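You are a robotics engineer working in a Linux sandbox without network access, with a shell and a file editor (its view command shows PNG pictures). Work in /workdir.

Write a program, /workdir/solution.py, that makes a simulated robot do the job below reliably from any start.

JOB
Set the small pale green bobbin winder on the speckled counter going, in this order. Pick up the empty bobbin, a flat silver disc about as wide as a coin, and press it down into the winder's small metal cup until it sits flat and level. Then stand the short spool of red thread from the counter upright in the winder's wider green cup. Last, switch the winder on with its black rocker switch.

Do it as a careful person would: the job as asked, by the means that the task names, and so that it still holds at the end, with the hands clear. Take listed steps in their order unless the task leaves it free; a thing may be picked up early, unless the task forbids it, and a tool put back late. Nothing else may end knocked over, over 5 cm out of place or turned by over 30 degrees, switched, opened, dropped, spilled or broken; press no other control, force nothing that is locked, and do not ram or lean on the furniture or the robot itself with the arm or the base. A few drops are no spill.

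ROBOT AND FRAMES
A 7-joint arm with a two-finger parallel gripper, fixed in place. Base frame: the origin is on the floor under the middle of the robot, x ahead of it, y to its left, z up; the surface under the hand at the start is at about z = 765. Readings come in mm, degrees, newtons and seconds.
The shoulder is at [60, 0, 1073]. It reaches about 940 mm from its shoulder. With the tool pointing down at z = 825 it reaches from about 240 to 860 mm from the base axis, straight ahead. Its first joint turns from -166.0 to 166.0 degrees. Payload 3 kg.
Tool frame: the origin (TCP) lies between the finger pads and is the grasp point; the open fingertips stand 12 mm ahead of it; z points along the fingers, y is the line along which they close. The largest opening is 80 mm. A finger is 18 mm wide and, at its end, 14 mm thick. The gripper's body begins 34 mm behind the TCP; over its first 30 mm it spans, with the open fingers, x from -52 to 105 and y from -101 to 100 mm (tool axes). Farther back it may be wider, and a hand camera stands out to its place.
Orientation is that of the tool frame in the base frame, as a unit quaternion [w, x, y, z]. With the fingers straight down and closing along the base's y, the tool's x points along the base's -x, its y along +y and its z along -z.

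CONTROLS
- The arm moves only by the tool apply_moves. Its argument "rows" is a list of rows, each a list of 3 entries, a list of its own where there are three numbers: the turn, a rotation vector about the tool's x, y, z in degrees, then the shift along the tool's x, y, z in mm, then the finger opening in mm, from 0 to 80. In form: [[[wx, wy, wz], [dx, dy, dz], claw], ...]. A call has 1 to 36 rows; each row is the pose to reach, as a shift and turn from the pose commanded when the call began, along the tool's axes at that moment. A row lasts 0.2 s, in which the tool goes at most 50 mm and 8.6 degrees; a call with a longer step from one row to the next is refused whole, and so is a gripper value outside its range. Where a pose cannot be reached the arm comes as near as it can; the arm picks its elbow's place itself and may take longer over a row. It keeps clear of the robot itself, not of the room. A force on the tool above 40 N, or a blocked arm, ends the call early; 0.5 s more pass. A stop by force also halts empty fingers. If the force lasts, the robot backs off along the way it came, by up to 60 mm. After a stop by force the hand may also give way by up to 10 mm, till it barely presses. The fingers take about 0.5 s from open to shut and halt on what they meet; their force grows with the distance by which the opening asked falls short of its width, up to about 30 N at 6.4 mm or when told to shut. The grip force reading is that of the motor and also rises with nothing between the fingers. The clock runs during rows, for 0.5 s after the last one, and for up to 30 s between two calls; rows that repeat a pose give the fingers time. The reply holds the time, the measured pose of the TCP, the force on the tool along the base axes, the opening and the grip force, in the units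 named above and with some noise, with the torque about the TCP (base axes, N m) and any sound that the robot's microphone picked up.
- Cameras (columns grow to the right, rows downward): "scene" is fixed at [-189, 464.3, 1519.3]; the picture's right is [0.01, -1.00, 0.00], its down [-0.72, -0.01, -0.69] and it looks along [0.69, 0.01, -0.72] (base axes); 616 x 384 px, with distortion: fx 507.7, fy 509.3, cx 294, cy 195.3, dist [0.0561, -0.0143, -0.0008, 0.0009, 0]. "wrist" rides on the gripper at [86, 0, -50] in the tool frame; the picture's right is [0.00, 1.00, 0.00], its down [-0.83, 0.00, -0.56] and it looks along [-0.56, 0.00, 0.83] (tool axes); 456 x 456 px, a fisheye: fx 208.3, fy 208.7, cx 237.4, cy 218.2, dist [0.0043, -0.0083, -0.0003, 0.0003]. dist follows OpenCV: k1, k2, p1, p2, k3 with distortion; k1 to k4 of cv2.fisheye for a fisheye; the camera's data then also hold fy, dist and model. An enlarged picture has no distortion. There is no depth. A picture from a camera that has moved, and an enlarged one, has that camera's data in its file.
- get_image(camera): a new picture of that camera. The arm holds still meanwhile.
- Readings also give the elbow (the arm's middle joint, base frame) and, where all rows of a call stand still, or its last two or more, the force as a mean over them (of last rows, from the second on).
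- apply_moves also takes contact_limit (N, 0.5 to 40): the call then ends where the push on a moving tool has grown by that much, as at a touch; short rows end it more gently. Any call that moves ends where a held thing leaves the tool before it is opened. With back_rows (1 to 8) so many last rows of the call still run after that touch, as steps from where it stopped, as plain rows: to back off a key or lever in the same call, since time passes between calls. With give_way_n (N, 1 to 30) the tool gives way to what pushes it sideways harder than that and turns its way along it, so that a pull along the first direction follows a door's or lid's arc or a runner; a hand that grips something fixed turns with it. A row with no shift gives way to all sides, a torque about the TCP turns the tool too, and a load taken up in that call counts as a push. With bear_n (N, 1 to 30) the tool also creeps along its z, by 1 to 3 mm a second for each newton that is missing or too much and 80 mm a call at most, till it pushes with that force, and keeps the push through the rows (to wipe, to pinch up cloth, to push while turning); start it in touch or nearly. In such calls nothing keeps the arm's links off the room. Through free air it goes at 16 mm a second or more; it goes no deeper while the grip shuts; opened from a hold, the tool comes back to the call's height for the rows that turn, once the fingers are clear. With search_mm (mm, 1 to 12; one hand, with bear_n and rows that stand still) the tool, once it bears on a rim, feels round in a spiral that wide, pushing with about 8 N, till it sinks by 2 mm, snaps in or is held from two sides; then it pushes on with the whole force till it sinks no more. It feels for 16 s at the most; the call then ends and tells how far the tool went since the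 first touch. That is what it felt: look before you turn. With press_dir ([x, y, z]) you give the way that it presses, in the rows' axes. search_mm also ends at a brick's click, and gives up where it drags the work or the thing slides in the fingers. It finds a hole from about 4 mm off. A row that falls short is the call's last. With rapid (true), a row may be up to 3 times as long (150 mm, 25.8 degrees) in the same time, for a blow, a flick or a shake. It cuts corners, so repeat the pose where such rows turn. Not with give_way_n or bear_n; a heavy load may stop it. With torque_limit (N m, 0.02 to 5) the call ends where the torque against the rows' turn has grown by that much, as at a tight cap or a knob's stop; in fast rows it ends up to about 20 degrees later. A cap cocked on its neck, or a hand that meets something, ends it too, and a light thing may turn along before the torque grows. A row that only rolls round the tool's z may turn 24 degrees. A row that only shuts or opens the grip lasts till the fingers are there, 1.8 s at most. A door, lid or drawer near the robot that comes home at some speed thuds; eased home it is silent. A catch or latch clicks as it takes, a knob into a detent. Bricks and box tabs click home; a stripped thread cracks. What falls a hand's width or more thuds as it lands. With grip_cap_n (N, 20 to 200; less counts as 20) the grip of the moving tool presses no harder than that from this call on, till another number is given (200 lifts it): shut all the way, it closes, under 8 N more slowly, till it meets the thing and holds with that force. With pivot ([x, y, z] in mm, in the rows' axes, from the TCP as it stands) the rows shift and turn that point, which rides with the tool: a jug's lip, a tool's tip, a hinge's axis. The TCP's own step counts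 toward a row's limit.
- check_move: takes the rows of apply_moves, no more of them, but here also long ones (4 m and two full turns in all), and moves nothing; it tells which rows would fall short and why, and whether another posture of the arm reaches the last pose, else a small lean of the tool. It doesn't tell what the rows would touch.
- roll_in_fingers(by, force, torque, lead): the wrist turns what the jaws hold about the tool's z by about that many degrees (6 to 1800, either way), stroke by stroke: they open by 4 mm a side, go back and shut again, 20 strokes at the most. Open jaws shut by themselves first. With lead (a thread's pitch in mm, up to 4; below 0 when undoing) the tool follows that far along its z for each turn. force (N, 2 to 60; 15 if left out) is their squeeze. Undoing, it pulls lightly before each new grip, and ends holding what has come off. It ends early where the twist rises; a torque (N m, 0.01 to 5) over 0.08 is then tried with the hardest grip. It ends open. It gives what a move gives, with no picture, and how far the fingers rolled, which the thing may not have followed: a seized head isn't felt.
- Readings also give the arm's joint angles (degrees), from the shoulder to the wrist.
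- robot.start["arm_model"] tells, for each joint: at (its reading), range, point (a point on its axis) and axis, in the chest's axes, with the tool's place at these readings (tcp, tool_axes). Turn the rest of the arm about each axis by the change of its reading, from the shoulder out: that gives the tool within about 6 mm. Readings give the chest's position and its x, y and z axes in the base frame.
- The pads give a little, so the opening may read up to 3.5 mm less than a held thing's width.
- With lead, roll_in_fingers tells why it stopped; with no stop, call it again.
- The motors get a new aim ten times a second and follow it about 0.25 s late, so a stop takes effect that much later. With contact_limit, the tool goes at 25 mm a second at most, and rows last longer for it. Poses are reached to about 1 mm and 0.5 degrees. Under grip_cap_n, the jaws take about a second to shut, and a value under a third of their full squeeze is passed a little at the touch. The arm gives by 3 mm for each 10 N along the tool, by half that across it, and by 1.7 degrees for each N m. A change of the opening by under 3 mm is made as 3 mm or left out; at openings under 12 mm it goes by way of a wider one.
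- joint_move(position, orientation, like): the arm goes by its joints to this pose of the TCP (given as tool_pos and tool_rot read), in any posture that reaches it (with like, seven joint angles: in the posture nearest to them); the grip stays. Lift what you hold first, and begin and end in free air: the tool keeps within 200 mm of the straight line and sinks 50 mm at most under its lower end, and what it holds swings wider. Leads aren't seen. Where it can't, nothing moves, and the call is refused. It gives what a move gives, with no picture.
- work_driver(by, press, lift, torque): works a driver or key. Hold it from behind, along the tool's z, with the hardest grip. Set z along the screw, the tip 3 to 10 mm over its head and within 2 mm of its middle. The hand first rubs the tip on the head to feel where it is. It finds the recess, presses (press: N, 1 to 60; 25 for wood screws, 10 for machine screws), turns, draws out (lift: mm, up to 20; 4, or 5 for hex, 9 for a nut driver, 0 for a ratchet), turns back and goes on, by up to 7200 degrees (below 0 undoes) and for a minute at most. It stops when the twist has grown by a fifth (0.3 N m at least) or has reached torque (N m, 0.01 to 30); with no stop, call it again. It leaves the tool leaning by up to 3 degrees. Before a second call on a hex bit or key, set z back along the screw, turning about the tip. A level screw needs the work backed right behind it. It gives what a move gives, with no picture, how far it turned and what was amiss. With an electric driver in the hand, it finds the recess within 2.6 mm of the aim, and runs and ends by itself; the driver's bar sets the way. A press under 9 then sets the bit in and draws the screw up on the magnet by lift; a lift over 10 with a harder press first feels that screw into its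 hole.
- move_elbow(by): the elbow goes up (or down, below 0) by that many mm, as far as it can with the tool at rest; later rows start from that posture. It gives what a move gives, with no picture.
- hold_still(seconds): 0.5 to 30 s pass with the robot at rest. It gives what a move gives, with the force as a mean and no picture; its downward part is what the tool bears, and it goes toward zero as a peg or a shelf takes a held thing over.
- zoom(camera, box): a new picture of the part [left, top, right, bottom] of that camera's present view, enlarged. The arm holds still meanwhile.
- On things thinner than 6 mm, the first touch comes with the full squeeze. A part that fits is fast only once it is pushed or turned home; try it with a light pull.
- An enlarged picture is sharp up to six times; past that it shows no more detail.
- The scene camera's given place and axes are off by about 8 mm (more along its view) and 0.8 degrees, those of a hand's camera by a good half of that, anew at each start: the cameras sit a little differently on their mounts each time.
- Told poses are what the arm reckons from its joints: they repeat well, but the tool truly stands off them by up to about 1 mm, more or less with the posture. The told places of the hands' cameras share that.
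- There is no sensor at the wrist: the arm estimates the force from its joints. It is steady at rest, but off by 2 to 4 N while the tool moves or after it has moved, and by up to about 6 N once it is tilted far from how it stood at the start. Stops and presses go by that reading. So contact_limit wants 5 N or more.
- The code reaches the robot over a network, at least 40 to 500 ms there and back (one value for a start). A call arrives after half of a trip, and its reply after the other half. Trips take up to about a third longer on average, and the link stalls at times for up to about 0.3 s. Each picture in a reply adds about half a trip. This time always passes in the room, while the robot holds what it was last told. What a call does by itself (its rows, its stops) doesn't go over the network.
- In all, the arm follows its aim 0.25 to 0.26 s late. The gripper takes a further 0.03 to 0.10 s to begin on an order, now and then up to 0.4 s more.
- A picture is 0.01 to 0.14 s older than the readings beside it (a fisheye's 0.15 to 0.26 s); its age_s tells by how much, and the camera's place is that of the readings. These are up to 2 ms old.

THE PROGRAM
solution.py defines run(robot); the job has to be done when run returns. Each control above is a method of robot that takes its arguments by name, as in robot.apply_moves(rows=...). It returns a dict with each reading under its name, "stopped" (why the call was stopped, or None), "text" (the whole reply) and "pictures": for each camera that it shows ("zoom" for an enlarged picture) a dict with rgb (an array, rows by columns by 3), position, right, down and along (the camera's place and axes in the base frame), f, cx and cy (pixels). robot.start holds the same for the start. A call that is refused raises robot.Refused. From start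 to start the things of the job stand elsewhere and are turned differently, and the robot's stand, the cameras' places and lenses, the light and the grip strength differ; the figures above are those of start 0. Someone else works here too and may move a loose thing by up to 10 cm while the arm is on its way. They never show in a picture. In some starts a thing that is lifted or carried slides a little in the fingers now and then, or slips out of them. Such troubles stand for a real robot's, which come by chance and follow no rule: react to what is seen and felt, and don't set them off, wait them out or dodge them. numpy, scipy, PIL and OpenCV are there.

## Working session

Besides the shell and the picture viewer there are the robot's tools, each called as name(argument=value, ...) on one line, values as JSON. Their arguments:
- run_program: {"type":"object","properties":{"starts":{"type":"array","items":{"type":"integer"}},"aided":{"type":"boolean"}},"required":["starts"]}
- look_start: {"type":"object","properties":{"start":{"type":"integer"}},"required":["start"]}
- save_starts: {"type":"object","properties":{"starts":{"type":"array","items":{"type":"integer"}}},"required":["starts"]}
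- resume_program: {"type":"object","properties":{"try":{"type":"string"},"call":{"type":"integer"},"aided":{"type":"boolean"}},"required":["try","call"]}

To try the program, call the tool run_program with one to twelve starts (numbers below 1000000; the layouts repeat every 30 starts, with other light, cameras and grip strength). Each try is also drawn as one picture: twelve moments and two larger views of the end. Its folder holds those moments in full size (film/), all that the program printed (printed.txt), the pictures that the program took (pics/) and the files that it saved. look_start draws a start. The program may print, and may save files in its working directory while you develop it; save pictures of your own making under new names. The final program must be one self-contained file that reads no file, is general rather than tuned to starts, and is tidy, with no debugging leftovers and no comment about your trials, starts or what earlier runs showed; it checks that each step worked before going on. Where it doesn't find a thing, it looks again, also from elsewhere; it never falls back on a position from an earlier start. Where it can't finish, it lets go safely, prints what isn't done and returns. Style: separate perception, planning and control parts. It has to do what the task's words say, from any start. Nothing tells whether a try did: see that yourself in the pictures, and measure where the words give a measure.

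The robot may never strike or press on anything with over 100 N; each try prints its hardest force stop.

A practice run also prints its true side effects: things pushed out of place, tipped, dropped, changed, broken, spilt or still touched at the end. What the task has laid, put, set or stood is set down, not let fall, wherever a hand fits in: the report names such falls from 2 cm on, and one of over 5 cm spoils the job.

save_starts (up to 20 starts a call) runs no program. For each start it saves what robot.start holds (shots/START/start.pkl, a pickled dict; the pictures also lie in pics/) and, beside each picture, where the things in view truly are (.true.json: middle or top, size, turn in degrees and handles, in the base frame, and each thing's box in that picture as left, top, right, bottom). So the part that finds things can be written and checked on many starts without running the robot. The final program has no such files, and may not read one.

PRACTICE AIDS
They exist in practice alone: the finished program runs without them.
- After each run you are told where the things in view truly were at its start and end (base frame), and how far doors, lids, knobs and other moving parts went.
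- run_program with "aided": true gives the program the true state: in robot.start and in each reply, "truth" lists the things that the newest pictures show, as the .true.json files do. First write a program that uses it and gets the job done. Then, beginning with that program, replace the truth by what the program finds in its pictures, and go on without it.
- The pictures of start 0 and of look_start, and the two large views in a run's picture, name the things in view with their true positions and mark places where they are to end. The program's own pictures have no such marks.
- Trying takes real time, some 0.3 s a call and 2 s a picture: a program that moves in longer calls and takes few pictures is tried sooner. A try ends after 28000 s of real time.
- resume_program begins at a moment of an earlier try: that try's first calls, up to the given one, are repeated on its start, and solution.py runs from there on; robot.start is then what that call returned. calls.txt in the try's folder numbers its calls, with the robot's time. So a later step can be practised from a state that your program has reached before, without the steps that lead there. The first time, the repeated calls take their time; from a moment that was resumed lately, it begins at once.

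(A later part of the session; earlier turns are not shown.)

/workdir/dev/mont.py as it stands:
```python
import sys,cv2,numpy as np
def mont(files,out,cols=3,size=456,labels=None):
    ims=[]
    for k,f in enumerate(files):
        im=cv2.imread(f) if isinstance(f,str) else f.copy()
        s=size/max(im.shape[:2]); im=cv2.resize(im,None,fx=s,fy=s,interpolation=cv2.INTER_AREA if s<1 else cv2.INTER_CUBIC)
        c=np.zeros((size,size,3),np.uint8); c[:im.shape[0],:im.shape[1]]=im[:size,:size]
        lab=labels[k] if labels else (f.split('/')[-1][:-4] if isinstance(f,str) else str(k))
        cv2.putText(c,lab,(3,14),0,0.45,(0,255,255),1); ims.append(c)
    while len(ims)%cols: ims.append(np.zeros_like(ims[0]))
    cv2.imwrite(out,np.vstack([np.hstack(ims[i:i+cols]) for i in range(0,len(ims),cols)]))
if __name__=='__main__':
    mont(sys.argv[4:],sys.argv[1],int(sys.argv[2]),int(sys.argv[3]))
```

run_program(starts=[141,142,143,144,145,146,147,148,149,150])

```text
start 141: the program ran to its end; ended at 94 s after 82 calls; force stops 0; side effects: none; picture: runs/037_start141/film.png
truly, at the start (base frame, mm): empty bobbin middle [346.0, 544.0, 771.0], turned 164.0 degrees; bobbin winder bobbin seat top [448.0, 705.0, 811.0], turned -45.0 degrees; thread spool middle [165.0, 448.0, 786.0], turned 144.0 degrees; bobbin winder spool holder top [400.0, 760.0, 808.0], turned -45.0 degrees; bobbin winder power switch middle [400.0, 711.0, 813.0], turned to -7.0 degrees (shut -7.0, open 7.0); card in a laminating pouch middle [495.0, 311.0, 795.0], turned -45.0 degrees; laminator middle [615.0, 431.0, 810.0], turned -45.0 degrees; laminator reverse button middle [527.0, 534.0, 858.0], slid to -0.0 (shut 0.0, open 3.0)
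truly, at the end (base frame, mm): empty bobbin middle [448.0, 705.0, 817.0], turned 74.0 degrees; bobbin winder bobbin seat top [448.0, 705.0, 811.0], turned 84.0 degrees; thread spool middle [399.0, 761.0, 829.0], turned -166.0 degrees; bobbin winder spool holder top [400.0, 760.0, 808.0], turned -45.0 degrees; bobbin winder power switch middle [399.0, 710.0, 813.0], turned to 7.0 degrees (shut -7.0, open 7.0); thread spool middle [290.0, 502.0, 786.0], turned 45.0 degrees; sewing machine handwheel middle [236.0, 768.0, 985.0], turned to 0.0 degrees (shut 0.0, open 360.0); sewing machine power switch middle [230.0, 774.0, 805.0], turned to -7.0 degrees (shut -7.0, open 7.0); bobbin winder spindle cup middle [448.0, 705.0, 811.0], turned to 3009.0 degrees (shut 0.0, open 360.0); bobbin winder middle [417.0, 728.0, 794.0], turned -45.0 degrees; laminator reverse button middle [527.0, 534.0, 858.0], slid to -0.0 (shut 0.0, open 3.0); card in a laminating pouch middle [495.0, 311.0, 795.0], turned -45.0 degrees; sewing machine middle [94.0, 928.0, 915.0], turned -45.0 degrees; laminator middle [615.0, 431.0, 810.0], turned -45.0 degrees; bobbin winder cord middle [566.0, 831.0, 796.0]; sewing machine cord middle [426.0, 967.0, 796.0]
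truly, parts that move: bobbin winder power switch turns from -7 (shut) to 7 (open) degrees: -7 at the start, -7 to 7 on the way, 7 at the end; laminator reverse button slides from 0 (shut) to 3 (open) mm: -0 at the start, -0 to -0 on the way, -0 at the end; sewing machine handwheel turns from 0 (shut) to 360 (open) degrees: 0 at the start, 0 to 0 on the way, 0 at the end; bobbin winder spindle cup turns from 0 (shut) to 360 (open) degrees: 0 at the start, -11.6 to 3009 on the way, 3009 at the end; sewing machine stitch dial turns from 0 (shut) to 70 (open) degrees: 0 at the start, 0 to 0 on the way, 0 at the end; sewing machine power switch turns from -7 (shut) to 7 (open) degrees: -7 at the start, -7 to -7 on the way, -7 at the end
Done: the bobbin and the spool are in their cups and the winder runs.

start 142: the program ran to its end; ended at 104 s after 77 calls; force stops 0; side effects: none; picture: runs/037_start142/film.png
truly, at the start (base frame, mm): empty bobbin middle [126.0, 477.0, 771.0], turned 112.0 degrees; bobbin winder bobbin seat top [448.0, 634.0, 811.0], turned -45.0 degrees; thread spool middle [229.0, 517.0, 786.0], turned -93.0 degrees; bobbin winder spool holder top [400.0, 689.0, 808.0], turned -45.0 degrees; bobbin winder power switch middle [400.0, 640.0, 813.0], turned to -7.0 degrees (shut -7.0, open 7.0); thread spool middle [290.0, 431.0, 786.0], turned 45.0 degrees; sewing machine handwheel middle [236.0, 698.0, 985.0], turned to 0.0 degrees (shut 0.0, open 360.0); sewing machine stitch dial middle [131.0, 704.0, 915.0], turned to 0.0 degrees (shut 0.0, open 70.0); thread spool middle [156.0, 792.0, 1071.0], turned 45.0 degrees
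truly, at the end (base frame, mm): empty bobbin middle [448.0, 634.0, 817.0], turned -67.0 degrees; bobbin winder bobbin seat top [448.0, 634.0, 811.0], turned 104.0 degrees; thread spool middle [400.0, 689.0, 829.0], turned -22.0 degrees; bobbin winder spool holder top [400.0, 689.0, 808.0], turned -45.0 degrees; bobbin winder power switch middle [399.0, 640.0, 813.0], turned to 7.0 degrees (shut -7.0, open 7.0); thread spool middle [290.0, 431.0, 786.0], turned 45.0 degrees; sewing machine handwheel middle [236.0, 698.0, 985.0], turned to 0.0 degrees (shut 0.0, open 360.0); sewing machine power switch middle [230.0, 704.0, 805.0], turned to -7.0 degrees (shut -7.0, open 7.0); bobbin winder spindle cup middle [448.0, 634.0, 811.0], turned to 3389.2 degrees (shut 0.0, open 360.0); bobbin winder middle [417.0, 658.0, 794.0], turned -45.0 degrees; sewing machine stitch dial middle [131.0, 704.0, 915.0], turned to 0.0 degrees (shut 0.0, open 70.0); laminator reverse button middle [527.0, 463.0, 858.0], slid to -0.0 (shut 0.0, open 3.0); thread spool middle [156.0, 792.0, 1071.0], turned 45.0 degrees; card in a laminating pouch middle [495.0, 240.0, 795.0], turned -45.0 degrees; sewing machine middle [94.0, 857.0, 915.0], turned -45.0 degrees; laminator middle [615.0, 360.0, 810.0], turned -45.0 degrees
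truly, parts that move: bobbin winder power switch turns from -7 (shut) to 7 (open) degrees: -7 at the start, -7 to 7 on the way, 7 at the end; sewing machine handwheel turns from 0 (shut) to 360 (open) degrees: 0 at the start, 0 to 0 on the way, 0 at the end; sewing machine stitch dial turns from 0 (shut) to 70 (open) degrees: 0 at the start, 0 to 0 on the way, 0 at the end; laminator reverse button slides from 0 (shut) to 3 (open) mm: -0 at the start, -0 to -0 on the way, -0 at the end; bobbin winder spindle cup turns from 0 (shut) to 360 (open) degrees: 0 at the start, -0.4 to 3389.2 on the way, 3389.2 at the end; sewing machine power switch turns from -7 (shut) to 7 (open) degrees: -7 at the start, -7 to -7 on the way, -7 at the end
Done: the bobbin and the spool are in their cups and the winder runs.

start 143: the program ran to its end; ended at 103 s after 76 calls; force stops 0; side effects: none; picture: runs/037_start143/film.png
truly, at the start (base frame, mm): empty bobbin middle [370.0, 563.0, 771.0], turned -148.0 degrees; bobbin winder bobbin seat top [483.0, 670.0, 811.0], turned -45.0 degrees; thread spool middle [253.0, 354.0, 786.0], turned -132.0 degrees; bobbin winder spool holder top [435.0, 725.0, 808.0], turned -45.0 degrees; bobbin winder power switch middle [435.0, 675.0, 813.0], turned to -7.0 degrees (shut -7.0, open 7.0); thread spool middle [325.0, 467.0, 786.0], turned 45.0 degrees; laminator reverse button middle [562.0, 498.0, 858.0], slid to -0.0 (shut 0.0, open 3.0); card in a laminating pouch middle [530.0, 276.0, 795.0], turned -45.0 degrees; sewing machine handwheel middle [271.0, 733.0, 985.0], turned to 0.0 degrees (shut 0.0, open 360.0); laminator middle [651.0, 396.0, 810.0], turned -45.0 degrees
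truly, at the end (base frame, mm): empty bobbin middle [484.0, 670.0, 817.0], turned 135.0 degrees; bobbin winder bobbin seat top [483.0, 670.0, 811.0], turned -140.0 degrees; thread spool middle [435.0, 725.0, 829.0], turned -86.0 degrees; bobbin winder spool holder top [435.0, 725.0, 808.0], turned -45.0 degrees; bobbin winder power switch middle [435.0, 675.0, 813.0], turned to 7.0 degrees (shut -7.0, open 7.0); thread spool middle [325.0, 467.0, 786.0], turned 45.0 degrees; sewing machine handwheel middle [271.0, 733.0, 985.0], turned to 0.0 degrees (shut 0.0, open 360.0); sewing machine power switch middle [265.0, 739.0, 805.0], turned to -7.0 degrees (shut -7.0, open 7.0); bobbin winder spindle cup middle [483.0, 670.0, 811.0], turned to 3504.8 degrees (shut 0.0, open 360.0); bobbin winder middle [453.0, 693.0, 794.0], turned -45.0 degrees; sewing machine stitch dial middle [167.0, 739.0, 915.0], turned to 0.0 degrees (shut 0.0, open 70.0); laminator reverse button middle [562.0, 498.0, 858.0], slid to -0.0 (shut 0.0, open 3.0); thread spool middle [191.0, 827.0, 1071.0], turned 45.0 degrees; card in a laminating pouch middle [530.0, 276.0, 795.0], turned -45.0 degrees; sewing machine middle [129.0, 893.0, 915.0], turned -45.0 degrees; laminator middle [651.0, 396.0, 810.0], turned -45.0 degrees
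truly, parts that move: bobbin winder power switch turns from -7 (shut) to 7 (open) degrees: -7 at the start, -7 to 7 on the way, 7 at the end; laminator reverse button slides from 0 (shut) to 3 (open) mm: -0 at the start, -0 to -0 on the way, -0 at the end; sewing machine handwheel turns from 0 (shut) to 360 (open) degrees: 0 at the start, 0 to 0 on the way, 0 at the end; sewing machine stitch dial turns from 0 (shut) to 70 (open) degrees: 0 at the start, 0 to 0 on the way, 0 at the end; sewing machine power switch turns from -7 (shut) to 7 (open) degrees: -7 at the start, -7 to -7 on the way, -7 at the end; bobbin winder spindle cup turns from 0 (shut) to 360 (open) degrees: 0 at the start, 0 to 3504.8 on the way, 3504.8 at the end; thread drawer slides from 0 (shut) to 379 (open) mm: 0 at the start, 0 to 0 on the way, 0 at the end
Done: the bobbin and the spool are in their cups and the winder runs.

start 144: the program ran to its end; ended at 116 s after 74 calls; force stops 1, the hardest at 40 N; side effects: none; picture: runs/037_start144/film.png
truly, at the start (base frame, mm): empty bobbin middle [357.0, 390.0, 771.0], turned 65.0 degrees; bobbin winder bobbin seat top [765.0, 132.0, 811.0], turned -90.0 degrees; thread spool middle [371.0, 163.0, 786.0], turned 0.0 degrees; bobbin winder spool holder top [770.0, 205.0, 808.0], turned -90.0 degrees; bobbin winder power switch middle [735.0, 170.0, 813.0], turned to -7.0 degrees (shut -7.0, open 7.0); sewing machine stitch dial middle [590.0, 405.0, 915.0], turned to 0.0 degrees (shut 0.0, open 70.0)
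truly, at the end (base frame, mm): empty bobbin middle [765.0, 132.0, 817.0], turned -73.0 degrees; bobbin winder bobbin seat top [765.0, 132.0, 811.0], turned 101.0 degrees; thread spool middle [770.0, 205.0, 829.0], turned 46.0 degrees; bobbin winder spool holder top [770.0, 205.0, 808.0], turned -90.0 degrees; bobbin winder power switch middle [735.0, 170.0, 813.0], turned to 7.0 degrees (shut -7.0, open 7.0); thread spool middle [510.0, 100.0, 786.0], turned 0.0 degrees; sewing machine handwheel middle [660.0, 326.0, 985.0], turned to 0.0 degrees (shut 0.0, open 360.0); sewing machine power switch middle [660.0, 335.0, 805.0], turned to -7.0 degrees (shut -7.0, open 7.0); bobbin winder spindle cup middle [765.0, 132.0, 811.0], turned to 3790.9 degrees (shut 0.0, open 360.0); bobbin winder middle [760.0, 170.0, 794.0], turned -90.0 degrees; sewing machine stitch dial middle [590.0, 405.0, 915.0], turned to 0.0 degrees (shut 0.0, open 70.0); laminator reverse button middle [700.0, -45.0, 858.0], slid to -0.0 (shut 0.0, open 3.0); thread spool middle [670.0, 450.0, 1071.0], turned 0.0 degrees; card in a laminating pouch middle [520.0, -180.0, 795.0], turned -90.0 degrees; sewing machine middle [673.0, 540.0, 915.0], turned -90.0 degrees; laminator middle [690.0, -180.0, 810.0], turned -90.0 degrees
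truly, parts that move: bobbin winder power switch turns from -7 (shut) to 7 (open) degrees: -7 at the start, -7 to 7 on the way, 7 at the end; sewing machine stitch dial turns from 0 (shut) to 70 (open) degrees: 0 at the start, 0 to 0 on the way, 0 at the end; sewing machine handwheel turns from 0 (shut) to 360 (open) degrees: 0 at the start, 0 to 0 on the way, 0 at the end; bobbin winder spindle cup turns from 0 (shut) to 360 (open) degrees: 0 at the start, 0 to 3790.9 on the way, 3790.9 at the end; sewing machine power switch turns from -7 (shut) to 7 (open) degrees: -7 at the start, -7 to -7 on the way, -7 at the end; laminator reverse button slides from 0 (shut) to 3 (open) mm: -0 at the start, -0 to -0 on the way, -0 at the end; sewing machine bobbin door turns from 0 (shut) to 92 (open) degrees: 0 at the start, 0 to 0 on the way, 0 at the end
Done: the bobbin and the spool are in their cups and the winder runs.

start 145: the program ran to its end; ended at 94 s after 80 calls; force stops 0; side effects: none; picture: runs/037_start145/film.png
truly, at the start (base frame, mm): empty bobbin middle [84.0, 422.0, 771.0], turned -101.0 degrees; bobbin winder bobbin seat top [448.0, 564.0, 811.0], turned -45.0 degrees; thread spool middle [358.0, 122.0, 786.0], turned 98.0 degrees; bobbin winder spool holder top [400.0, 619.0, 808.0], turned -45.0 degrees; bobbin winder power switch middle [400.0, 569.0, 813.0], turned to -7.0 degrees (shut -7.0, open 7.0); sewing machine stitch dial middle [131.0, 633.0, 915.0], turned to 0.0 degrees (shut 0.0, open 70.0); thread spool middle [156.0, 721.0, 1071.0], turned 45.0 degrees; sewing machine handwheel middle [236.0, 627.0, 985.0], turned to 0.0 degrees (shut 0.0, open 360.0); sewing machine middle [94.0, 787.0, 915.0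], turned -45.0 degrees; leather bookmark middle [-106.0, 629.0, 766.0], turned -45.0 degrees; sewing machine reverse button middle [-59.0, 846.0, 985.0], slid to -0.0 (shut 0.0, open 3.0); sewing machine foot lever middle [36.0, 827.0, 933.0], turned to 0.2 degrees (shut 0.0, open 40.0); sewing machine start button middle [-59.0, 846.0, 950.0], slid to -0.0 (shut 0.0, open 3.0); sewing machine power switch middle [230.0, 633.0, 805.0], turned to -7.0 degrees (shut -7.0, open 7.0); leather bookmark middle [-145.0, 668.0, 766.0], turned -45.0 degrees
truly, at the end (base frame, mm): empty bobbin middle [449.0, 563.0, 817.0], turned -6.0 degrees; bobbin winder bobbin seat top [448.0, 564.0, 811.0], turned -74.0 degrees; thread spool middle [400.0, 619.0, 829.0], turned 119.0 degrees; bobbin winder spool holder top [400.0, 619.0, 808.0], turned -45.0 degrees; bobbin winder power switch middle [399.0, 569.0, 813.0], turned to 7.0 degrees (shut -7.0, open 7.0); thread spool middle [290.0, 361.0, 786.0], turned 45.0 degrees; sewing machine handwheel middle [236.0, 627.0, 985.0], turned to 0.0 degrees (shut 0.0, open 360.0); sewing machine power switch middle [230.0, 633.0, 805.0], turned to -7.0 degrees (shut -7.0, open 7.0); bobbin winder spindle cup middle [448.0, 564.0, 811.0], turned to 2850.8 degrees (shut 0.0, open 360.0); bobbin winder middle [417.0, 587.0, 794.0], turned -45.0 degrees; sewing machine stitch dial middle [131.0, 633.0, 915.0], turned to 0.0 degrees (shut 0.0, open 70.0); laminator reverse button middle [527.0, 392.0, 858.0], slid to -0.0 (shut 0.0, open 3.0); thread spool middle [156.0, 721.0, 1071.0], turned 45.0 degrees; card in a laminating pouch middle [495.0, 170.0, 795.0], turned -45.0 degrees; sewing machine middle [94.0, 787.0, 915.0], turned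 -45.0 degrees; laminator middle [615.0, 290.0, 810.0], turned -45.0 degrees
truly, parts that move: bobbin winder power switch turns from -7 (shut) to 7 (open) degrees: -7 at the start, -7 to 7 on the way, 7 at the end; sewing machine stitch dial turns from 0 (shut) to 70 (open) degrees: 0 at the start, 0 to 0 on the way, 0 at the end; sewing machine handwheel turns from 0 (shut) to 360 (open) degrees: 0 at the start, 0 to 0 on the way, 0 at the end; sewing machine reverse button slides from 0 (shut) to 3 (open) mm: -0 at the start, -0 to -0 on the way, -0 at the end; sewing machine foot lever turns from 0 (shut) to 40 (open) degrees: 0.2 at the start, 0.2 to 0.2 on the way, 0.2 at the end; sewing machine start button slides from 0 (shut) to 3 (open) mm: -0 at the start, -0 to -0 on the way, -0 at the end; sewing machine power switch turns from -7 (shut) to 7 (open) degrees: -7 at the start, -7 to -7 on the way, -7 at the end; laminator reverse button slides from 0 (shut) to 3 (open) mm: -0 at the start, -0 to -0 on the way, -0 at the end
Done: the bobbin and the spool are in their cups and the winder runs.

start 146: the program ran to its end; ended at 91 s after 80 calls; force stops 0; side effects: none; picture: runs/037_start146/film.png
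truly, at the start (base frame, mm): empty bobbin middle [281.0, 472.0, 771.0], turned 1.0 degrees; bobbin winder bobbin seat top [483.0, 599.0, 811.0], turned -45.0 degrees; thread spool middle [196.0, 395.0, 786.0], turned 79.0 degrees; bobbin winder spool holder top [435.0, 654.0, 808.0], turned -45.0 degrees; bobbin winder power switch middle [435.0, 605.0, 813.0], turned to -7.0 degrees (shut -7.0, open 7.0); sewing machine stitch dial middle [166.0, 668.0, 915.0], turned to 0.0 degrees (shut 0.0, open 70.0); sewing machine handwheel middle [271.0, 662.0, 985.0], turned to 0.0 degrees (shut 0.0, open 360.0); thread spool middle [191.0, 757.0, 1071.0], turned 45.0 degrees; thread spool middle [325.0, 396.0, 786.0], turned 45.0 degrees
truly, at the end (base frame, mm): empty bobbin middle [483.0, 597.0, 817.0], turned -71.0 degrees; bobbin winder bobbin seat top [483.0, 599.0, 811.0], turned -165.0 degrees; thread spool middle [436.0, 654.0, 829.0], turned 129.0 degrees; bobbin winder spool holder top [435.0, 654.0, 808.0], turned -45.0 degrees; bobbin winder power switch middle [435.0, 605.0, 813.0], turned to 7.0 degrees (shut -7.0, open 7.0); thread spool middle [325.0, 396.0, 786.0], turned 45.0 degrees; sewing machine handwheel middle [271.0, 662.0, 985.0], turned to 0.0 degrees (shut 0.0, open 360.0); sewing machine power switch middle [265.0, 668.0, 805.0], turned to -7.0 degrees (shut -7.0, open 7.0); bobbin winder spindle cup middle [483.0, 599.0, 811.0], turned to 3119.8 degrees (shut 0.0, open 360.0); bobbin winder middle [453.0, 622.0, 794.0], turned -45.0 degrees; laminator reverse button middle [562.0, 428.0, 858.0], slid to -0.0 (shut 0.0, open 3.0); thread spool middle [191.0, 757.0, 1071.0], turned 45.0 degrees; card in a laminating pouch middle [530.0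, 205.0, 795.0], turned -45.0 degrees; sewing machine middle [129.0, 822.0, 915.0], turned -45.0 degrees; laminator middle [651.0, 325.0, 810.0], turned -45.0 degrees; bobbin winder cord middle [602.0, 725.0, 796.0]
truly, parts that move: bobbin winder power switch turns from -7 (shut) to 7 (open) degrees: -7 at the start, -7 to 7 on the way, 7 at the end; sewing machine stitch dial turns from 0 (shut) to 70 (open) degrees: 0 at the start, 0 to 0 on the way, 0 at the end; sewing machine handwheel turns from 0 (shut) to 360 (open) degrees: 0 at the start, 0 to 0 on the way, 0 at the end; laminator reverse button slides from 0 (shut) to 3 (open) mm: -0 at the start, -0 to -0 on the way, -0 at the end; sewing machine power switch turns from -7 (shut) to 7 (open) degrees: -7 at the start, -7 to -7 on the way, -7 at the end; bobbin winder spindle cup turns from 0 (shut) to 360 (open) degrees: 0 at the start, 0 to 3119.8 on the way, 3119.8 at the end
Done: the bobbin and the spool are in their cups and the winder runs.

start 147: the program ran to its end; ended at 129 s after 76 calls; force stops 0; side effects: none; picture: runs/037_start147/film.png
truly, at the start (base frame, mm): empty bobbin middle [413.0, 99.0, 771.0], turned 111.0 degrees; bobbin winder bobbin seat top [765.0, 132.0, 811.0], turned -90.0 degrees; thread spool middle [351.0, 150.0, 786.0], turned 117.0 degrees; bobbin winder spool holder top [770.0, 205.0, 808.0], turned -90.0 degrees; bobbin winder power switch middle [735.0, 170.0, 813.0], turned to -7.0 degrees (shut -7.0, open 7.0); card in a laminating pouch middle [520.0, -180.0, 795.0], turned -90.0 degrees
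truly, at the end (base frame, mm): empty bobbin middle [766.0, 132.0, 817.0], turned 84.0 degrees; bobbin winder bobbin seat top [765.0, 132.0, 811.0], turned -161.0 degrees; thread spool middle [769.0, 205.0, 829.0], turned -85.0 degrees; bobbin winder spool holder top [770.0, 205.0, 808.0], turned -90.0 degrees; bobbin winder power switch middle [735.0, 170.0, 813.0], turned to 7.0 degrees (shut -7.0, open 7.0); thread spool middle [510.0, 100.0, 786.0], turned 0.0 degrees; sewing machine handwheel middle [660.0, 326.0, 985.0], turned to 0.0 degrees (shut 0.0, open 360.0); sewing machine power switch middle [660.0, 335.0, 805.0], turned to -7.0 degrees (shut -7.0, open 7.0); bobbin winder spindle cup middle [765.0, 132.0, 811.0], turned to 4248.5 degrees (shut 0.0, open 360.0); bobbin winder middle [760.0, 170.0, 794.0], turned -90.0 degrees; laminator reverse button middle [700.0, -45.0, 858.0], slid to -0.0 (shut 0.0, open 3.0); thread spool middle [670.0, 450.0, 1071.0], turned 0.0 degrees; card in a laminating pouch middle [520.0, -180.0, 795.0], turned -90.0 degrees; sewing machine middle [673.0, 540.0, 915.0], turned -90.0 degrees; laminator middle [690.0, -180.0, 810.0], turned -90.0 degrees; bobbin winder cord middle [938.0, 138.0, 796.0]
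truly, parts that move: bobbin winder power switch turns from -7 (shut) to 7 (open) degrees: -7 at the start, -7 to 7 on the way, 7 at the end; sewing machine handwheel turns from 0 (shut) to 360 (open) degrees: 0 at the start, 0 to 0 on the way, 0 at the end; sewing machine stitch dial turns from 0 (shut) to 70 (open) degrees: 0 at the start, 0 to 0 on the way, 0 at the end; laminator reverse button slides from 0 (shut) to 3 (open) mm: -0 at the start, -0 to -0 on the way, -0 at the end; sewing machine power switch turns from -7 (shut) to 7 (open) degrees: -7 at the start, -7 to -7 on the way, -7 at the end; bobbin winder spindle cup turns from 0 (shut) to 360 (open) degrees: 0 at the start, 0 to 4248.5 on the way, 4248.5 at the end
Done: the bobbin and the spool are in their cups and the winder runs.

start 148: the program ran to its end; ended at 113 s after 91 calls; force stops 1, the hardest at 40 N; side effects: none; picture: runs/037_start148/film.png
truly, at the start (base frame, mm): empty bobbin middle [190.0, 476.0, 771.0], turned -19.0 degrees; bobbin winder bobbin seat top [448.0, 564.0, 811.0], turned -45.0 degrees; thread spool middle [304.0, 173.0, 786.0], turned 44.0 degrees; bobbin winder spool holder top [400.0, 619.0, 808.0], turned -45.0 degrees; bobbin winder power switch middle [400.0, 569.0, 813.0], turned to -7.0 degrees (shut -7.0, open 7.0); laminator reverse button middle [527.0, 392.0, 858.0], slid to -0.0 (shut 0.0, open 3.0); card in a laminating pouch middle [495.0, 170.0, 795.0], turned -45.0 degrees; laminator middle [615.0, 290.0, 810.0], turned -45.0 degrees; thread spool middle [290.0, 361.0, 786.0], turned 45.0 degrees; white buttons drawer middle [802.0, 443.0, 1162.0], slid to 0.0 (shut 0.0, open 101.0); bobbin winder spindle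 cup middle [448.0, 564.0, 811.0], turned to 0.0 degrees (shut 0.0, open 360.0); teal buttons drawer middle [802.0, 443.0, 1220.0], slid to 0.0 (shut 0.0, open 101.0); bobbin winder middle [417.0, 587.0, 794.0], turned -45.0 degrees; sewing machine handwheel middle [236.0, 627.0, 985.0], turned to 0.0 degrees (shut 0.0, open 360.0)
truly, at the end (base frame, mm): empty bobbin middle [448.0, 564.0, 817.0], turned -130.0 degrees; bobbin winder bobbin seat top [448.0, 564.0, 811.0], turned -150.0 degrees; thread spool middle [400.0, 619.0, 829.0], turned 93.0 degrees; bobbin winder spool holder top [400.0, 619.0, 808.0], turned -45.0 degrees; bobbin winder power switch middle [399.0, 569.0, 813.0], turned to 7.0 degrees (shut -7.0, open 7.0); thread spool middle [290.0, 361.0, 786.0], turned 45.0 degrees; sewing machine handwheel middle [236.0, 627.0, 985.0], turned to 0.0 degrees (shut 0.0, open 360.0); sewing machine power switch middle [230.0, 633.0, 805.0], turned to -7.0 degrees (shut -7.0, open 7.0); bobbin winder spindle cup middle [448.0, 564.0, 811.0], turned to 3135.2 degrees (shut 0.0, open 360.0); bobbin winder middle [417.0, 587.0, 794.0], turned -45.0 degrees; laminator reverse button middle [527.0, 392.0, 858.0], slid to -0.0 (shut 0.0, open 3.0); card in a laminating pouch middle [495.0, 170.0, 795.0], turned -45.0 degrees; sewing machine middle [94.0, 787.0, 915.0], turned -45.0 degrees; laminator middle [615.0, 290.0, 810.0], turned -45.0 degrees; bobbin winder cord middle [566.0, 690.0, 796.0]; sewing machine cord middle [426.0, 825.0, 796.0]
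truly, parts that move: bobbin winder power switch turns from -7 (shut) to 7 (open) degrees: -7 at the start, -7 to 7 on the way, 7 at the end; laminator reverse button slides from 0 (shut) to 3 (open) mm: -0 at the start, -0 to -0 on the way, -0 at the end; white buttons drawer slides from 0 (shut) to 101 (open) mm: 0 at the start, 0 to 0 on the way, 0 at the end; bobbin winder spindle cup turns from 0 (shut) to 360 (open) degrees: 0 at the start, 0 to 3135.2 on the way, 3135.2 at the end; teal buttons drawer slides from 0 (shut) to 101 (open) mm: 0 at the start, 0 to 0 on the way, 0 at the end; sewing machine handwheel turns from 0 (shut) to 360 (open) degrees: 0 at the start, 0 to 0 on the way, 0 at the end; sewing machine power switch turns from -7 (shut) to 7 (open) degrees: -7 at the start, -7 to -7 on the way, -7 at the end; sewing machine stitch dial turns from 0 (shut) to 70 (open) degrees: 0 at the start, 0 to 0 on the way, 0 at the end
Done: the bobbin and the spool are in their cups and the winder runs.

start 149: the program ran to its end; ended at 106 s after 77 calls; force stops 0; side effects: none; picture: runs/037_start149/film.png
truly, at the start (base frame, mm): empty bobbin middle [74.0, 573.0, 771.0], turned -80.0 degrees; bobbin winder bobbin seat top [412.0, 670.0, 811.0], turned -45.0 degrees; thread spool middle [282.0, 516.0, 786.0], turned 72.0 degrees; bobbin winder spool holder top [364.0, 725.0, 808.0], turned -45.0 degrees; bobbin winder power switch middle [364.0, 675.0, 813.0], turned to -7.0 degrees (shut -7.0, open 7.0); sewing machine handwheel middle [201.0, 733.0, 985.0], turned to 0.0 degrees (shut 0.0, open 360.0); thread spool middle [120.0, 827.0, 1071.0], turned 45.0 degrees; sewing machine stitch dial middle [96.0, 739.0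, 915.0], turned to 0.0 degrees (shut 0.0, open 70.0); thread spool middle [255.0, 467.0, 786.0], turned 45.0 degrees; sewing machine power switch middle [195.0, 739.0, 805.0], turned to -7.0 degrees (shut -7.0, open 7.0); sewing machine middle [59.0, 893.0, 915.0], turned -45.0 degrees
truly, at the end (base frame, mm): empty bobbin middle [413.0, 670.0, 817.0], turned 20.0 degrees; bobbin winder bobbin seat top [412.0, 670.0, 811.0], turned 24.0 degrees; thread spool middle [366.0, 725.0, 829.0], turned -138.0 degrees; bobbin winder spool holder top [364.0, 725.0, 808.0], turned -45.0 degrees; bobbin winder power switch middle [364.0, 675.0, 813.0], turned to 7.0 degrees (shut -7.0, open 7.0); thread spool middle [255.0, 467.0, 786.0], turned 45.0 degrees; sewing machine handwheel middle [201.0, 733.0, 985.0], turned to 0.0 degrees (shut 0.0, open 360.0); sewing machine power switch middle [195.0, 739.0, 805.0], turned to -7.0 degrees (shut -7.0, open 7.0); bobbin winder spindle cup middle [412.0, 670.0, 811.0], turned to 3308.9 degrees (shut 0.0, open 360.0); bobbin winder middle [382.0, 693.0, 794.0], turned -45.0 degrees; sewing machine stitch dial middle [96.0, 739.0, 915.0], turned to 0.0 degrees (shut 0.0, open 70.0); laminator reverse button middle [492.0, 498.0, 858.0], slid to -0.0 (shut 0.0, open 3.0); thread spool middle [120.0, 827.0, 1071.0], turned 45.0 degrees; card in a laminating pouch middle [460.0, 276.0, 795.0], turned -45.0 degrees; sewing machine middle [59.0, 893.0, 915.0], turned -45.0 degrees; laminator middle [580.0, 396.0, 810.0], turned -45.0 degrees
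truly, parts that move: bobbin winder power switch turns from -7 (shut) to 7 (open) degrees: -7 at the start, -7 to 7 on the way, 7 at the end; sewing machine handwheel turns from 0 (shut) to 360 (open) degrees: 0 at the start, 0 to 0 on the way, 0 at the end; sewing machine stitch dial turns from 0 (shut) to 70 (open) degrees: 0 at the start, 0 to 0 on the way, 0 at the end; sewing machine power switch turns from -7 (shut) to 7 (open) degrees: -7 at the start, -7 to -7 on the way, -7 at the end; laminator reverse button slides from 0 (shut) to 3 (open) mm: -0 at the start, -0 to -0 on the way, -0 at the end; bobbin winder spindle cup turns from 0 (shut) to 360 (open) degrees: 0 at the start, -0.5 to 3308.9 on the way, 3308.9 at the end; sewing machine bobbin door turns from 0 (shut) to 92 (open) degrees: 0 at the start, 0 to 0 on the way, 0 at the end
Done: the bobbin and the spool are in their cups and the winder runs.

start 150: the program ran to its end; ended at 282 s after 94 calls; force stops 0; side effects: none; picture: runs/037_start150/film.png
truly, at the start (base frame, mm): empty bobbin middle [356.0, 610.0, 771.0], turned -159.0 degrees; bobbin winder bobbin seat top [448.0, 634.0, 811.0], turned -45.0 degrees; thread spool middle [195.0, 621.0, 786.0], turned -74.0 degrees; bobbin winder spool holder top [400.0, 689.0, 808.0], turned -45.0 degrees; bobbin winder power switch middle [400.0, 640.0, 813.0], turned to -7.0 degrees (shut -7.0, open 7.0); sewing machine handwheel middle [236.0, 698.0, 985.0], turned to 0.0 degrees (shut 0.0, open 360.0); sewing machine stitch dial middle [131.0, 704.0, 915.0], turned to 0.0 degrees (shut 0.0, open 70.0); thread spool middle [156.0, 792.0, 1071.0], turned 45.0 degrees; thread spool middle [290.0, 431.0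, 786.0], turned 45.0 degrees; sewing machine power switch middle [230.0, 704.0, 805.0], turned to -7.0 degrees (shut -7.0, open 7.0)
truly, at the end (base frame, mm): empty bobbin middle [449.0, 634.0, 817.0], turned -159.0 degrees; bobbin winder bobbin seat top [448.0, 634.0, 811.0], turned -46.0 degrees; thread spool middle [239.0, 665.0, 786.0], turned -74.0 degrees; bobbin winder spool holder top [400.0, 689.0, 808.0], turned -45.0 degrees; bobbin winder power switch middle [400.0, 640.0, 813.0], turned to -7.0 degrees (shut -7.0, open 7.0); thread spool middle [290.0, 431.0, 786.0], turned 45.0 degrees; sewing machine handwheel middle [236.0, 698.0, 985.0], turned to 0.0 degrees (shut 0.0, open 360.0); sewing machine stitch dial middle [131.0, 704.0, 915.0], turned to 0.0 degrees (shut 0.0, open 70.0); laminator reverse button middle [527.0, 463.0, 858.0], slid to -0.0 (shut 0.0, open 3.0); sewing machine power switch middle [230.0, 704.0, 805.0], turned to -7.0 degrees (shut -7.0, open 7.0); thread spool middle [156.0, 792.0, 1071.0], turned 45.0 degrees; bobbin winder spindle cup middle [448.0, 634.0, 811.0], turned to -1.4 degrees (shut 0.0, open 360.0); bobbin winder middle [417.0, 658.0, 794.0], turned -45.0 degrees; card in a laminating pouch middle [495.0, 240.0, 795.0], turned -45.0 degrees; sewing machine middle [94.0, 857.0, 915.0], turned -45.0 degrees
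truly, parts that move: bobbin winder power switch turns from -7 (shut) to 7 (open) degrees: -7 at the start, -7 to -7 on the way, -7 at the end; sewing machine handwheel turns from 0 (shut) to 360 (open) degrees: 0 at the start, 0 to 0 on the way, 0 at the end; sewing machine stitch dial turns from 0 (shut) to 70 (open) degrees: 0 at the start, 0 to 0 on the way, 0 at the end; sewing machine power switch turns from -7 (shut) to 7 (open) degrees: -7 at the start, -7 to -7 on the way, -7 at the end; bobbin winder spindle cup turns from 0 (shut) to 360 (open) degrees: 0 at the start, -1.4 to 0 on the way, -1.4 at the end; laminator reverse button slides from 0 (shut) to 3 (open) mm: -0 at the start, -0 to -0 on the way, -0 at the end
Stopped because the red spool is nowhere in sight where the hand can take it. Not done: stand the red spool in the green cup; switch the winder on.
```

View /workdir/runs/037_start150/film.png

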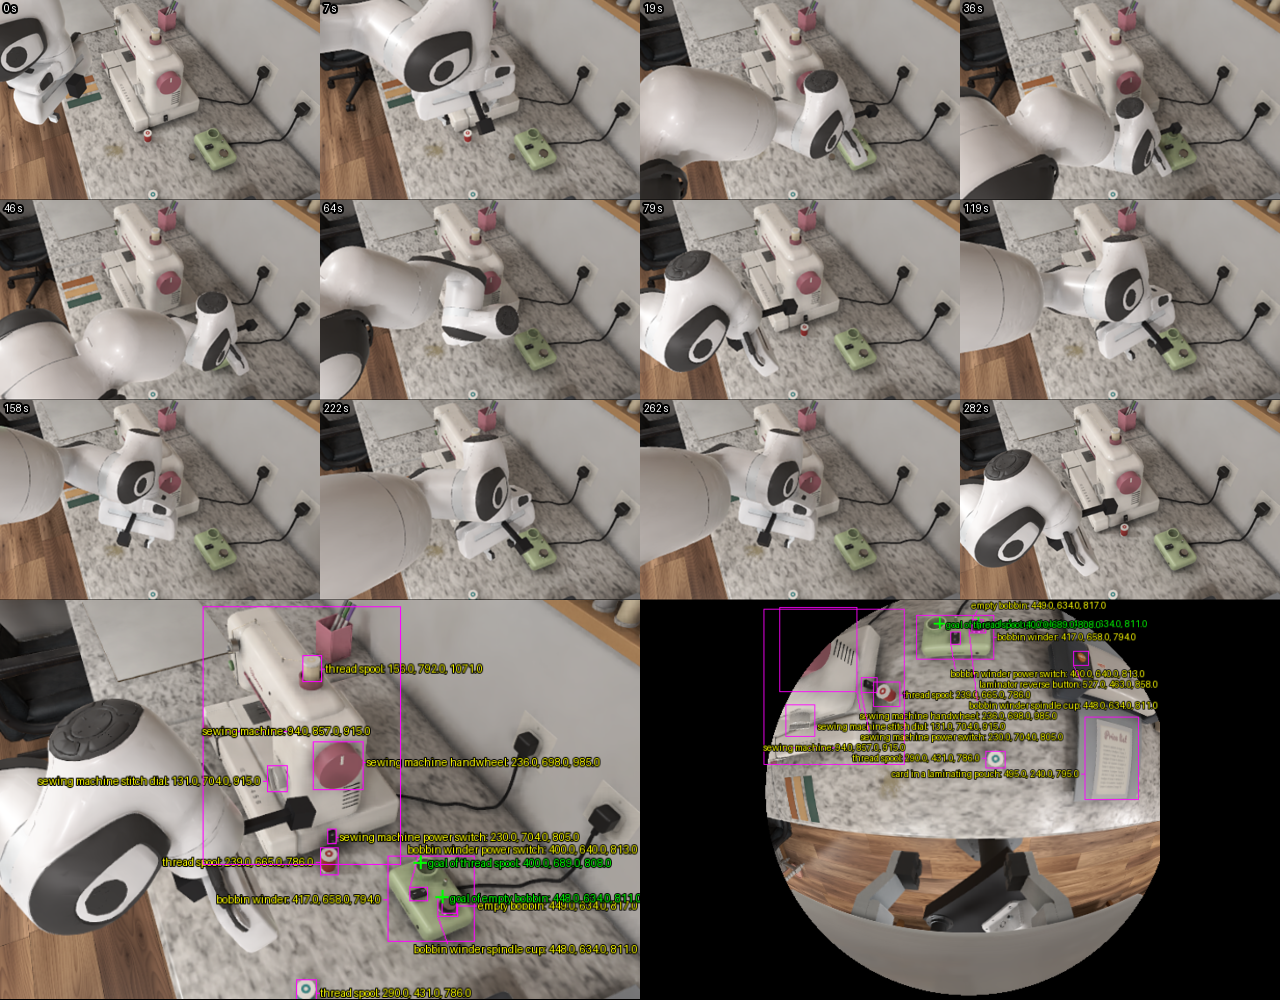

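```bash
cd /workdir && cp solution.py old/final_v1.py && cut -c1-150 runs/037_start150/calls.txt | sed -n 25,100p; cat dev/data.py dev/mkscn.py dev/tr.sh; ls dev
```

```text
25 26.5 s zoom
26 26.9 s zoom
27 27.2 s zoom
28 27.5 s zoom
29 27.8 s zoom
30 30.4 s apply_moves
31 30.5 s get_image
32 30.7 s zoom
33 33.7 s apply_moves
34 35.1 s apply_moves
35 36.0 s apply_moves
36 36.1 s zoom
37 39.0 s apply_moves
38 39.0 s zoom
39 39.1 s zoom
40 41.1 s apply_moves
41 41.1 s zoom
42 42.5 s apply_moves
43 44.8 s apply_moves
44 46.1 s apply_moves
45 46.2 s zoom
46 47.6 s apply_moves
47 48.9 s apply_moves
48 49.0 s zoom
49 58.9 s apply_moves
50 63.7 s apply_moves
51 63.8 s get_image
52 64.0 s zoom
53 64.1 s get_image
54 64.2 s zoom
55 71.4 s apply_moves
56 76.2 s apply_moves
57 76.2 s zoom
58 78.6 s apply_moves
59 78.6 s get_image
60 78.7 s zoom
61 98.5 s apply_moves
62 100.1 s apply_moves
63 100.1 s get_image
64 100.2 s zoom
65 119.2 s apply_moves
66 119.2 s get_image
67 119.3 s zoom
68 137.5 s apply_moves
69 137.6 s get_image
70 137.7 s zoom
71 157.6 s apply_moves
72 157.6 s get_image
73 157.7 s zoom
74 158.1 s zoom
75 178.1 s apply_moves
76 178.2 s zoom
77 180.5 s apply_moves
78 180.6 s get_image
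79 180.7 s zoom
80 200.8 s apply_moves
81 202.4 s apply_moves
82 202.5 s get_image
83 202.6 s zoom
84 203.0 s zoom
85 222.4 s apply_moves
86 222.5 s get_image
87 222.6 s zoom
88 242.0 s apply_moves
89 242.1 s get_image
90 242.2 s zoom
91 262.3 s apply_moves
92 262.3 s get_image
93 262.4 s zoom
94 282.3 s apply_moves
import pickle,json,glob,sys,time,numpy as np,cv2
sys.path.insert(0,'dev')
from mont import mont
def src(*parts):
    g={}
    import types
    m=types.ModuleType('sol'); sys.modules['sol']=m
    exec(compile(''.join(open(f).read() for f in sorted(glob.glob('src/p*.py')) if not parts or any(f.startswith('src/'+p) for p in parts)),'sol','exec'),m.__dict__); return m
def shot(k):
    s=pickle.load(open(f'shots/{k}/start.pkl','rb')); s['truth']=json.load(open(f'shots/{k}/pics/000_scene.true.json'))['things']; return s
def log(run):
    fs=sorted(glob.glob(f'runs/{run}/log*.pkl')); L=[x for f in fs for x in pickle.load(open(f,'rb'))]
    for n,k,r,t in L:
        for p in (r.get('pictures') or {}).values():
            if isinstance(p['rgb'],bytes): p['rgb']=cv2.imdecode(np.frombuffer(p['rgb'],np.uint8),1)
    return L
RUNS=['006_start21']+['007_start%d'%k for k in(0,1,2,3,4,5,6,8)]
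def tframe(S,tr):
    seat=tr[1]; return S.Frame(np.array(seat['top'])-S.turn(S.UP*seat['yaw'])@[38,5,0],seat['yaw'])
def pic(r): return list(r['pictures'].values())[0]
import os
def mount_of(S,run,L=None):
    f=f'runs/{run}/mount.npy'
    if not os.path.exists(f):
        L=L or log(run); F=tframe(S,L[0][2]['truth'])
        np.save(f,S.calibrate([r['pictures']['wrist'] for n,k,r,t in L if 'wrist' in r.get('pictures',{})][:8],F))
    return np.load(f)
def cast_of(S,L):
    return S.View(L[0][2]['pictures']['wrist']).grey()
def overlay(v,pts,centre=None,half=None,size=400):
    """pts: (rings,N,3)"""
    im=v.rgb[...,::-1].copy(); u0=np.zeros(2); k=size/456
    if centre is not None:
        h=half*v.scale(centre); u0=v.project(centre)-h; k=size/(2*h)
    im=cv2.warpAffine(im,np.array([[k,0,-k*u0[0]],[0,k,-k*u0[1]]]),(size,size),flags=cv2.INTER_CUBIC)
    for u in ((v.project(pts.reshape(-1,3))-u0)*k): cv2.circle(im,(int(u[0]*16),int(u[1]*16)),16,(0,255,255),-1,cv2.LINE_AA,4)
    return im
"""usage: mkscn.py start:name ...   builds solution.py with a scenario for each start"""
import sys,os; sys.path.insert(0,'dev')
from data import *
CODE={
'edge_search':"_take(job,BOBBIN,45); _put(job,(-40,-150),-70,-30,look=False)",
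'edge_far':"_take(job,BOBBIN,45); _put(job,(100,-330),-100,-30,look=False)",
'behind':"_take(job,BOBBIN,10); _put(job,(36,64),0,10,look=False)",
'ontop':"_take(job,BOBBIN,20); _put(job,(40,-28),0,20,z=43,look=False)",
'fallcup':"_take(job,BOBBIN,20); _put(job,(38,5),0,20,z=46,drop=22)",
'rimcup':"_take(job,BOBBIN,20); _put(job,(38,-2),0,20,z=50)",
'ingreen':"_take(job,BOBBIN,20); _put(job,(-35,10),0,20,z=43,drop=14)",
'spool_fall':"job.load(BOBBIN); _take(job,SPOOL,20); _put(job,(-35,10),0,20,z=43,drop=26)",
'spool_rim':"job.load(BOBBIN); _take(job,SPOOL,20); _put(job,(-35,2),0,20,z=58,drop=8)",
'spool_rim2':"job.load(BOBBIN); _take(job,SPOOL,20); _put(job,(-28,14),0,20,z=58,drop=14)",
'spool_top':"job.load(BOBBIN); _take(job,SPOOL,20); _put(job,(-35,-27),0,20,z=43,drop=20)",
'spool_lie':"job.load(BOBBIN); _take(job,SPOOL,40); _put(job,(-20,-130),-60,-10,drop=15)",
'spool_head':"job.load(BOBBIN); _take(job,SPOOL,40); _put(job,(0,-160),0,-20); job.planner.grips_on_side=lambda t,s,only_righting=False:[(0,Pose(at_height(t.centre,COUNTER_Z+19),y,40)) for y in job.planner.yaws_at(t.centre,heading(t.axis),180.) if t.lean(y)>0]; _take(job,SPOOL,40); del job.planner.grips_on_side; _put(job,(0,-160),-60,-30)",
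}
t=''
for a in sys.argv[1:]:
    k,n=a.split(':'); s=shot(int(k)); t+="    if np.allclose(_LOG[0][2]['tool_pos'],%s,atol=0.6) and np.allclose(_LOG[0][2]['pictures']['scene']['position'],%s,atol=0.6): _say('SCENARIO %s'); %s\n"%(list(s['tool_pos']),np.array(s['pictures']['scene']['position']).tolist(),n,CODE[n])
open('dev/exp_x.py','w').write('def _prep(job):\n'+t+'_scenario(_prep)\n'); os.system('./build.sh dev/scn.py dev/exp_x.py')
#!/bin/sh
# compact trace
for r in "$@"; do echo "== $r"; grep -v 'find_landmark\|calibrate\|scan:.*inspect -> None' /workdir/runs/$r/trace.txt | sed 's/stopped in //; s/ tilt 0 hd [-0-9]*//; s/ tilt 0 *$//; s/the force on the tool //; s/\.0,/,/g; s/\.0\]/]/g; s/ \+/ /g' | cut -c1-170; done
after.sh
aided.py
base.py
bobtest.py
bobtest2.py
bobtest3.py
bobtest4.py
bobtest5.py
bobtest6.py
bobtest7.py
calib_test.py
calls.py
coll.py
cupdata.py
cuptest.py
cupview.py
data.py
edgetest.py
exp_a.py
exp_edge.py
exp_posture.py
exp_search.py
exp_swivel.py
exp_x.py
geo1.py
geo2.py
geo3.py
handmap.py
heldtest.py
kin.py
loadtest.py
mkscn.py
mont.py
neartest.py
pick.py
plantest.py
rec.py
rim.py
rim2.py
ring.py
scn.py
show.py
spooltest.py
spottest.py
starts.py
sub.py
sum.py
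tidy1.py
tiltdata.pkl
tiltdata.py
tilttest.py
tmp.py
tr.sh
trace.py
tumbtest.py
```

```bash
cd /workdir && cat dev/plantest.py; echo ------; cat dev/handmap.py; echo -----; cat dev/starts.py; ls shots | wc -l; cat dev/scn.py
```

```text
import sys; sys.path.insert(0,'dev')
from data import *
S=src('p0','p1','p3'); UP=S.UP
np.set_printoptions(precision=0,suppress=True,linewidth=200)
class A: pass
def setup(k):
    s=shot(k); F=tframe(S,s['truth']); w=S.World(F); w.place_appliances(F.to_base((-157.5,-101,0)),F.to_base((215,-61,0)))
    w.things[S.TEAL_SPOOL]=S.Thing(S.TEAL_SPOOL,F.to_base((70,-250,21)),UP)
    w.things[S.BOBBIN]=S.Thing(S.BOBBIN,S.at_height(s['truth'][0]['centre'],770.85),UP); w.things[S.SPOOL]=S.Thing(S.SPOOL,np.array(s['truth'][2]['centre']),UP)
    a=A(); a.joints=np.array(s['joint angles']); a.pose=S.Pose(np.array(s['tool_pos']),180.); a.width=80
    P=S.Planner(a,S.ArmModel(s),w); return F,w,a,P
def go(a,P,path):
    st=S.steps_through([a.pose,*path],12,5); a.joints,fore,room=P.model.follow(a.joints,st); a.pose=path[-1]
    sol=P.world.solids(S.BOBBIN,S.SPOOL); a.mingap=min(getattr(a,'mingap',99),S.gap(S.HAND_BALLS,st,sol).min()); a.minfore=min(getattr(a,'minfore',99),*((x.distance(fore[...,:3])-fore[...,3]).min() for x in sol)); return room
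def survey(F,a,P):
    for p,y,pt in(((20,-270,345),-180,10),((20,-250,345),-90,0),((20,-210,345),0,20),((20,-200,170),-70,10),((22,-68,150),0,20),((20,-300,270),0,20)):
        p=F.to_base(p); r=P.route(S.Pose(p,P.facing_winder(p,y),pt))
        if r is None: print('survey no route',y); continue
        go(a,P,r)
def transfer(F,w,a,P,kind,verbose=True):
    out=[]
    for it in range(4):
        th=w.things[kind]; a.width=2*kind.radius+22; t=time.time(); g=P.grasp(th)
        if g is None or g.cost>=30:
            p=F.to_base((35,-190,210)); hub=S.Pose(p,P.facing_winder(p,-60),10); j=P.elbow_swing(hub,lambda Q:Q.grasp(th),g.cost-12 if g else np.inf)
            out.append('c%s'%(g and round(g.cost)))
            if j is not None: go(a,P,P.route(hub)); a.joints=j; g=P.grasp(th); out.append('SWING%d c%d'%(j[2],g.cost))
        if not g: return out+['NOGRASP']
        top=max(p.p[2] for p in g.route)-765; go(a,P,g.route+[g.pose]); load=th.seen_from(g.pose); a.width=2*kind.radius; go(a,P,[g.pose.shifted(UP*20)])
        out.append('G%d/%d top%d j3=%d %.1fs'%(g.pose.yaw-F.yaw,g.pose.pitch,top,a.joints[2],time.time()-t)); t=time.time()
        i=P.insertion(load)
        if i:
            top=max(p.p[2] for p in i.route)-765; go(a,P,i.route+[i.pose]); w.things[kind]=load.carried_by(i.pose); go(a,P,[i.pose.shifted(UP*55)])
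            return out+['I%d top%d j3=%d %.1fs'%(i.pose.yaw-F.yaw,top,a.joints[2],time.time()-t)]
        d=P.set_down(load)
        if not d: return out+['NODOWN']
        go(a,P,d.route+[d.pose]); th=load.carried_by(d.pose); go(a,P,[d.pose.shifted(UP*55)])
        if th.tilt<30: th=S.Thing(kind,S.at_height(th.centre,765+kind.height/2),UP)
        w.things[kind]=th; out.append('D%s %d/%d tilt%d %.1fs'%(F.to_local(d.pose.p)[:2],d.pose.yaw-F.yaw,d.pose.pitch,th.tilt,time.time()-t))
    return out+['LOOP']
if __name__=='__main__':
  for k in map(int,sys.argv[1:]):
    F,w,a,P=setup(k); survey(F,a,P); o=[]
    for kind in(S.BOBBIN,S.SPOOL): o+=[str(F.to_local(w.things[kind].centre)[:2])]+transfer(F,w,a,P,kind)
    a.width=0; sw=P.switch_press(); print(k,*o,'SW',sw and '%d/%d'%(sw.pose.yaw-F.yaw,sw.pose.pitch),'GAP %.0f %.0f'%(a.mingap,a.minfore),flush=True)
------
import sys; sys.path.insert(0,'dev')
from plantest import *
F,w,a,P=setup(4); del w.things[S.BOBBIN],w.things[S.SPOOL]
kind=S.BOBBIN if sys.argv[1]=='b' else S.SPOOL
balls=S.HAND_BALLS; fb=S.finger_balls(2*kind.radius+12)
yaws=F.yaw+np.arange(0,360,10.); 
for y in range(120,-330,-20):
    row=''
    for x in range(-260,300,15):
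        c=F.to_base((x,y,kind.height/2))
        if min(s.distance(c) for s in w.solids('counter'))<kind.radius: row+='###'; continue
        best=-99
        for pitch in(20,0,40,10,30,-10):
            poses=[S.Pose(c+UP*(kind.free_foot-kind.height/2+S.tip_drop(pitch)+u),yaw,pitch) for yaw in yaws for u in(0,52)]
            g=np.minimum(S.gap(balls[::2],poses,w.solids()),S.gap(fb,poses,w.solids('counter'))+4).reshape(-1,2).min(axis=1).max(); best=max(best,g)
            if best>12: break
        row+='  .' if best>12 else '  +' if best>=4 else '%3d'%max(best,-99)
    print('%4d'%y,row,flush=True)
print('    ',''.join('%3d'%(x//10) if x%30==10 else '   ' for x in range(-260,300,15)))
-----
import sys; sys.path.insert(0,'dev')
from data import *
S=src('p0','p1')
ks=sorted(int(d.split('/')[1]) for d in glob.glob('shots/*'))
for k in ks:
    if k>=30 and k%30!=5: continue
    s=shot(k); F=tframe(S,s['truth'])
    print(k,np.round(s['tool_pos']),np.round(s['joint angles']),'W',F.origin[:2].round(),round(F.yaw),'hand in W',F.to_local(np.array(s['tool_pos'])).round(), 'chest',s['chest position'])
print(len(ks))
90

# ---- dev scenarios: put things into awkward places
def _take(job,kind,pitch):
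    old=Planner.grips_on_end
    Planner.grips_on_end=lambda s,t,step:[(c-1.1*abs(p.pitch-20),p) for c,p in old(s,t,5) if p.pitch==pitch] or old(s,t,step)
    try:
        for _ in range(5):
            if kind not in job.world.things: job.world.things[kind]=next(filter(None,job.looks_for(kind)))
            if job.pick_up(job.world.things[kind]): break
    finally: Planner.grips_on_end=old
    job.check_load()
def _put(job,xy,turned,pitch,z=0.0,drop=0.0,look=True):
    arm=job.arm; F=job.world.winder; p=F.to_base((*xy,0)); pose=Pose(np.zeros(3),job.planner.facing_winder(p,turned),pitch); th=job.held.carried_by(pose)
    low=min(th.lowest,-tip_drop(pitch)); goal=pose.shifted(at_height(p-th.centre,COUNTER_Z+z-low))
    r=job.planner.route(goal.shifted(UP*max(20,drop)),job.held)
    if r is None:
        r=job.planner.route(goal.shifted(UP*(max(20,drop)+40)),job.held)
        if r is None: raise Unfinished('scenario: no route')
        r=r+[goal.shifted(UP*max(20,drop))]
    job.carry(r)
    if drop: arm.follow([goal.shifted(UP*drop)],40.)
    else: job.carry([goal.shifted(UP*4)]); arm.touch_down(goal.p[2]-4,6)
    _say('PUT')
    if look: job.let_go()
    else: arm.grip(2*job.held.kind.radius+14); arm.rise(58); job.held=None
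def _truth(job,k):
    job.eyes.picture(); return _ST['truth'][k]
def _scenario(prepare):
    survey=Job.survey
    def both(job): survey(job); prepare(job)
    Job.survey=both
```

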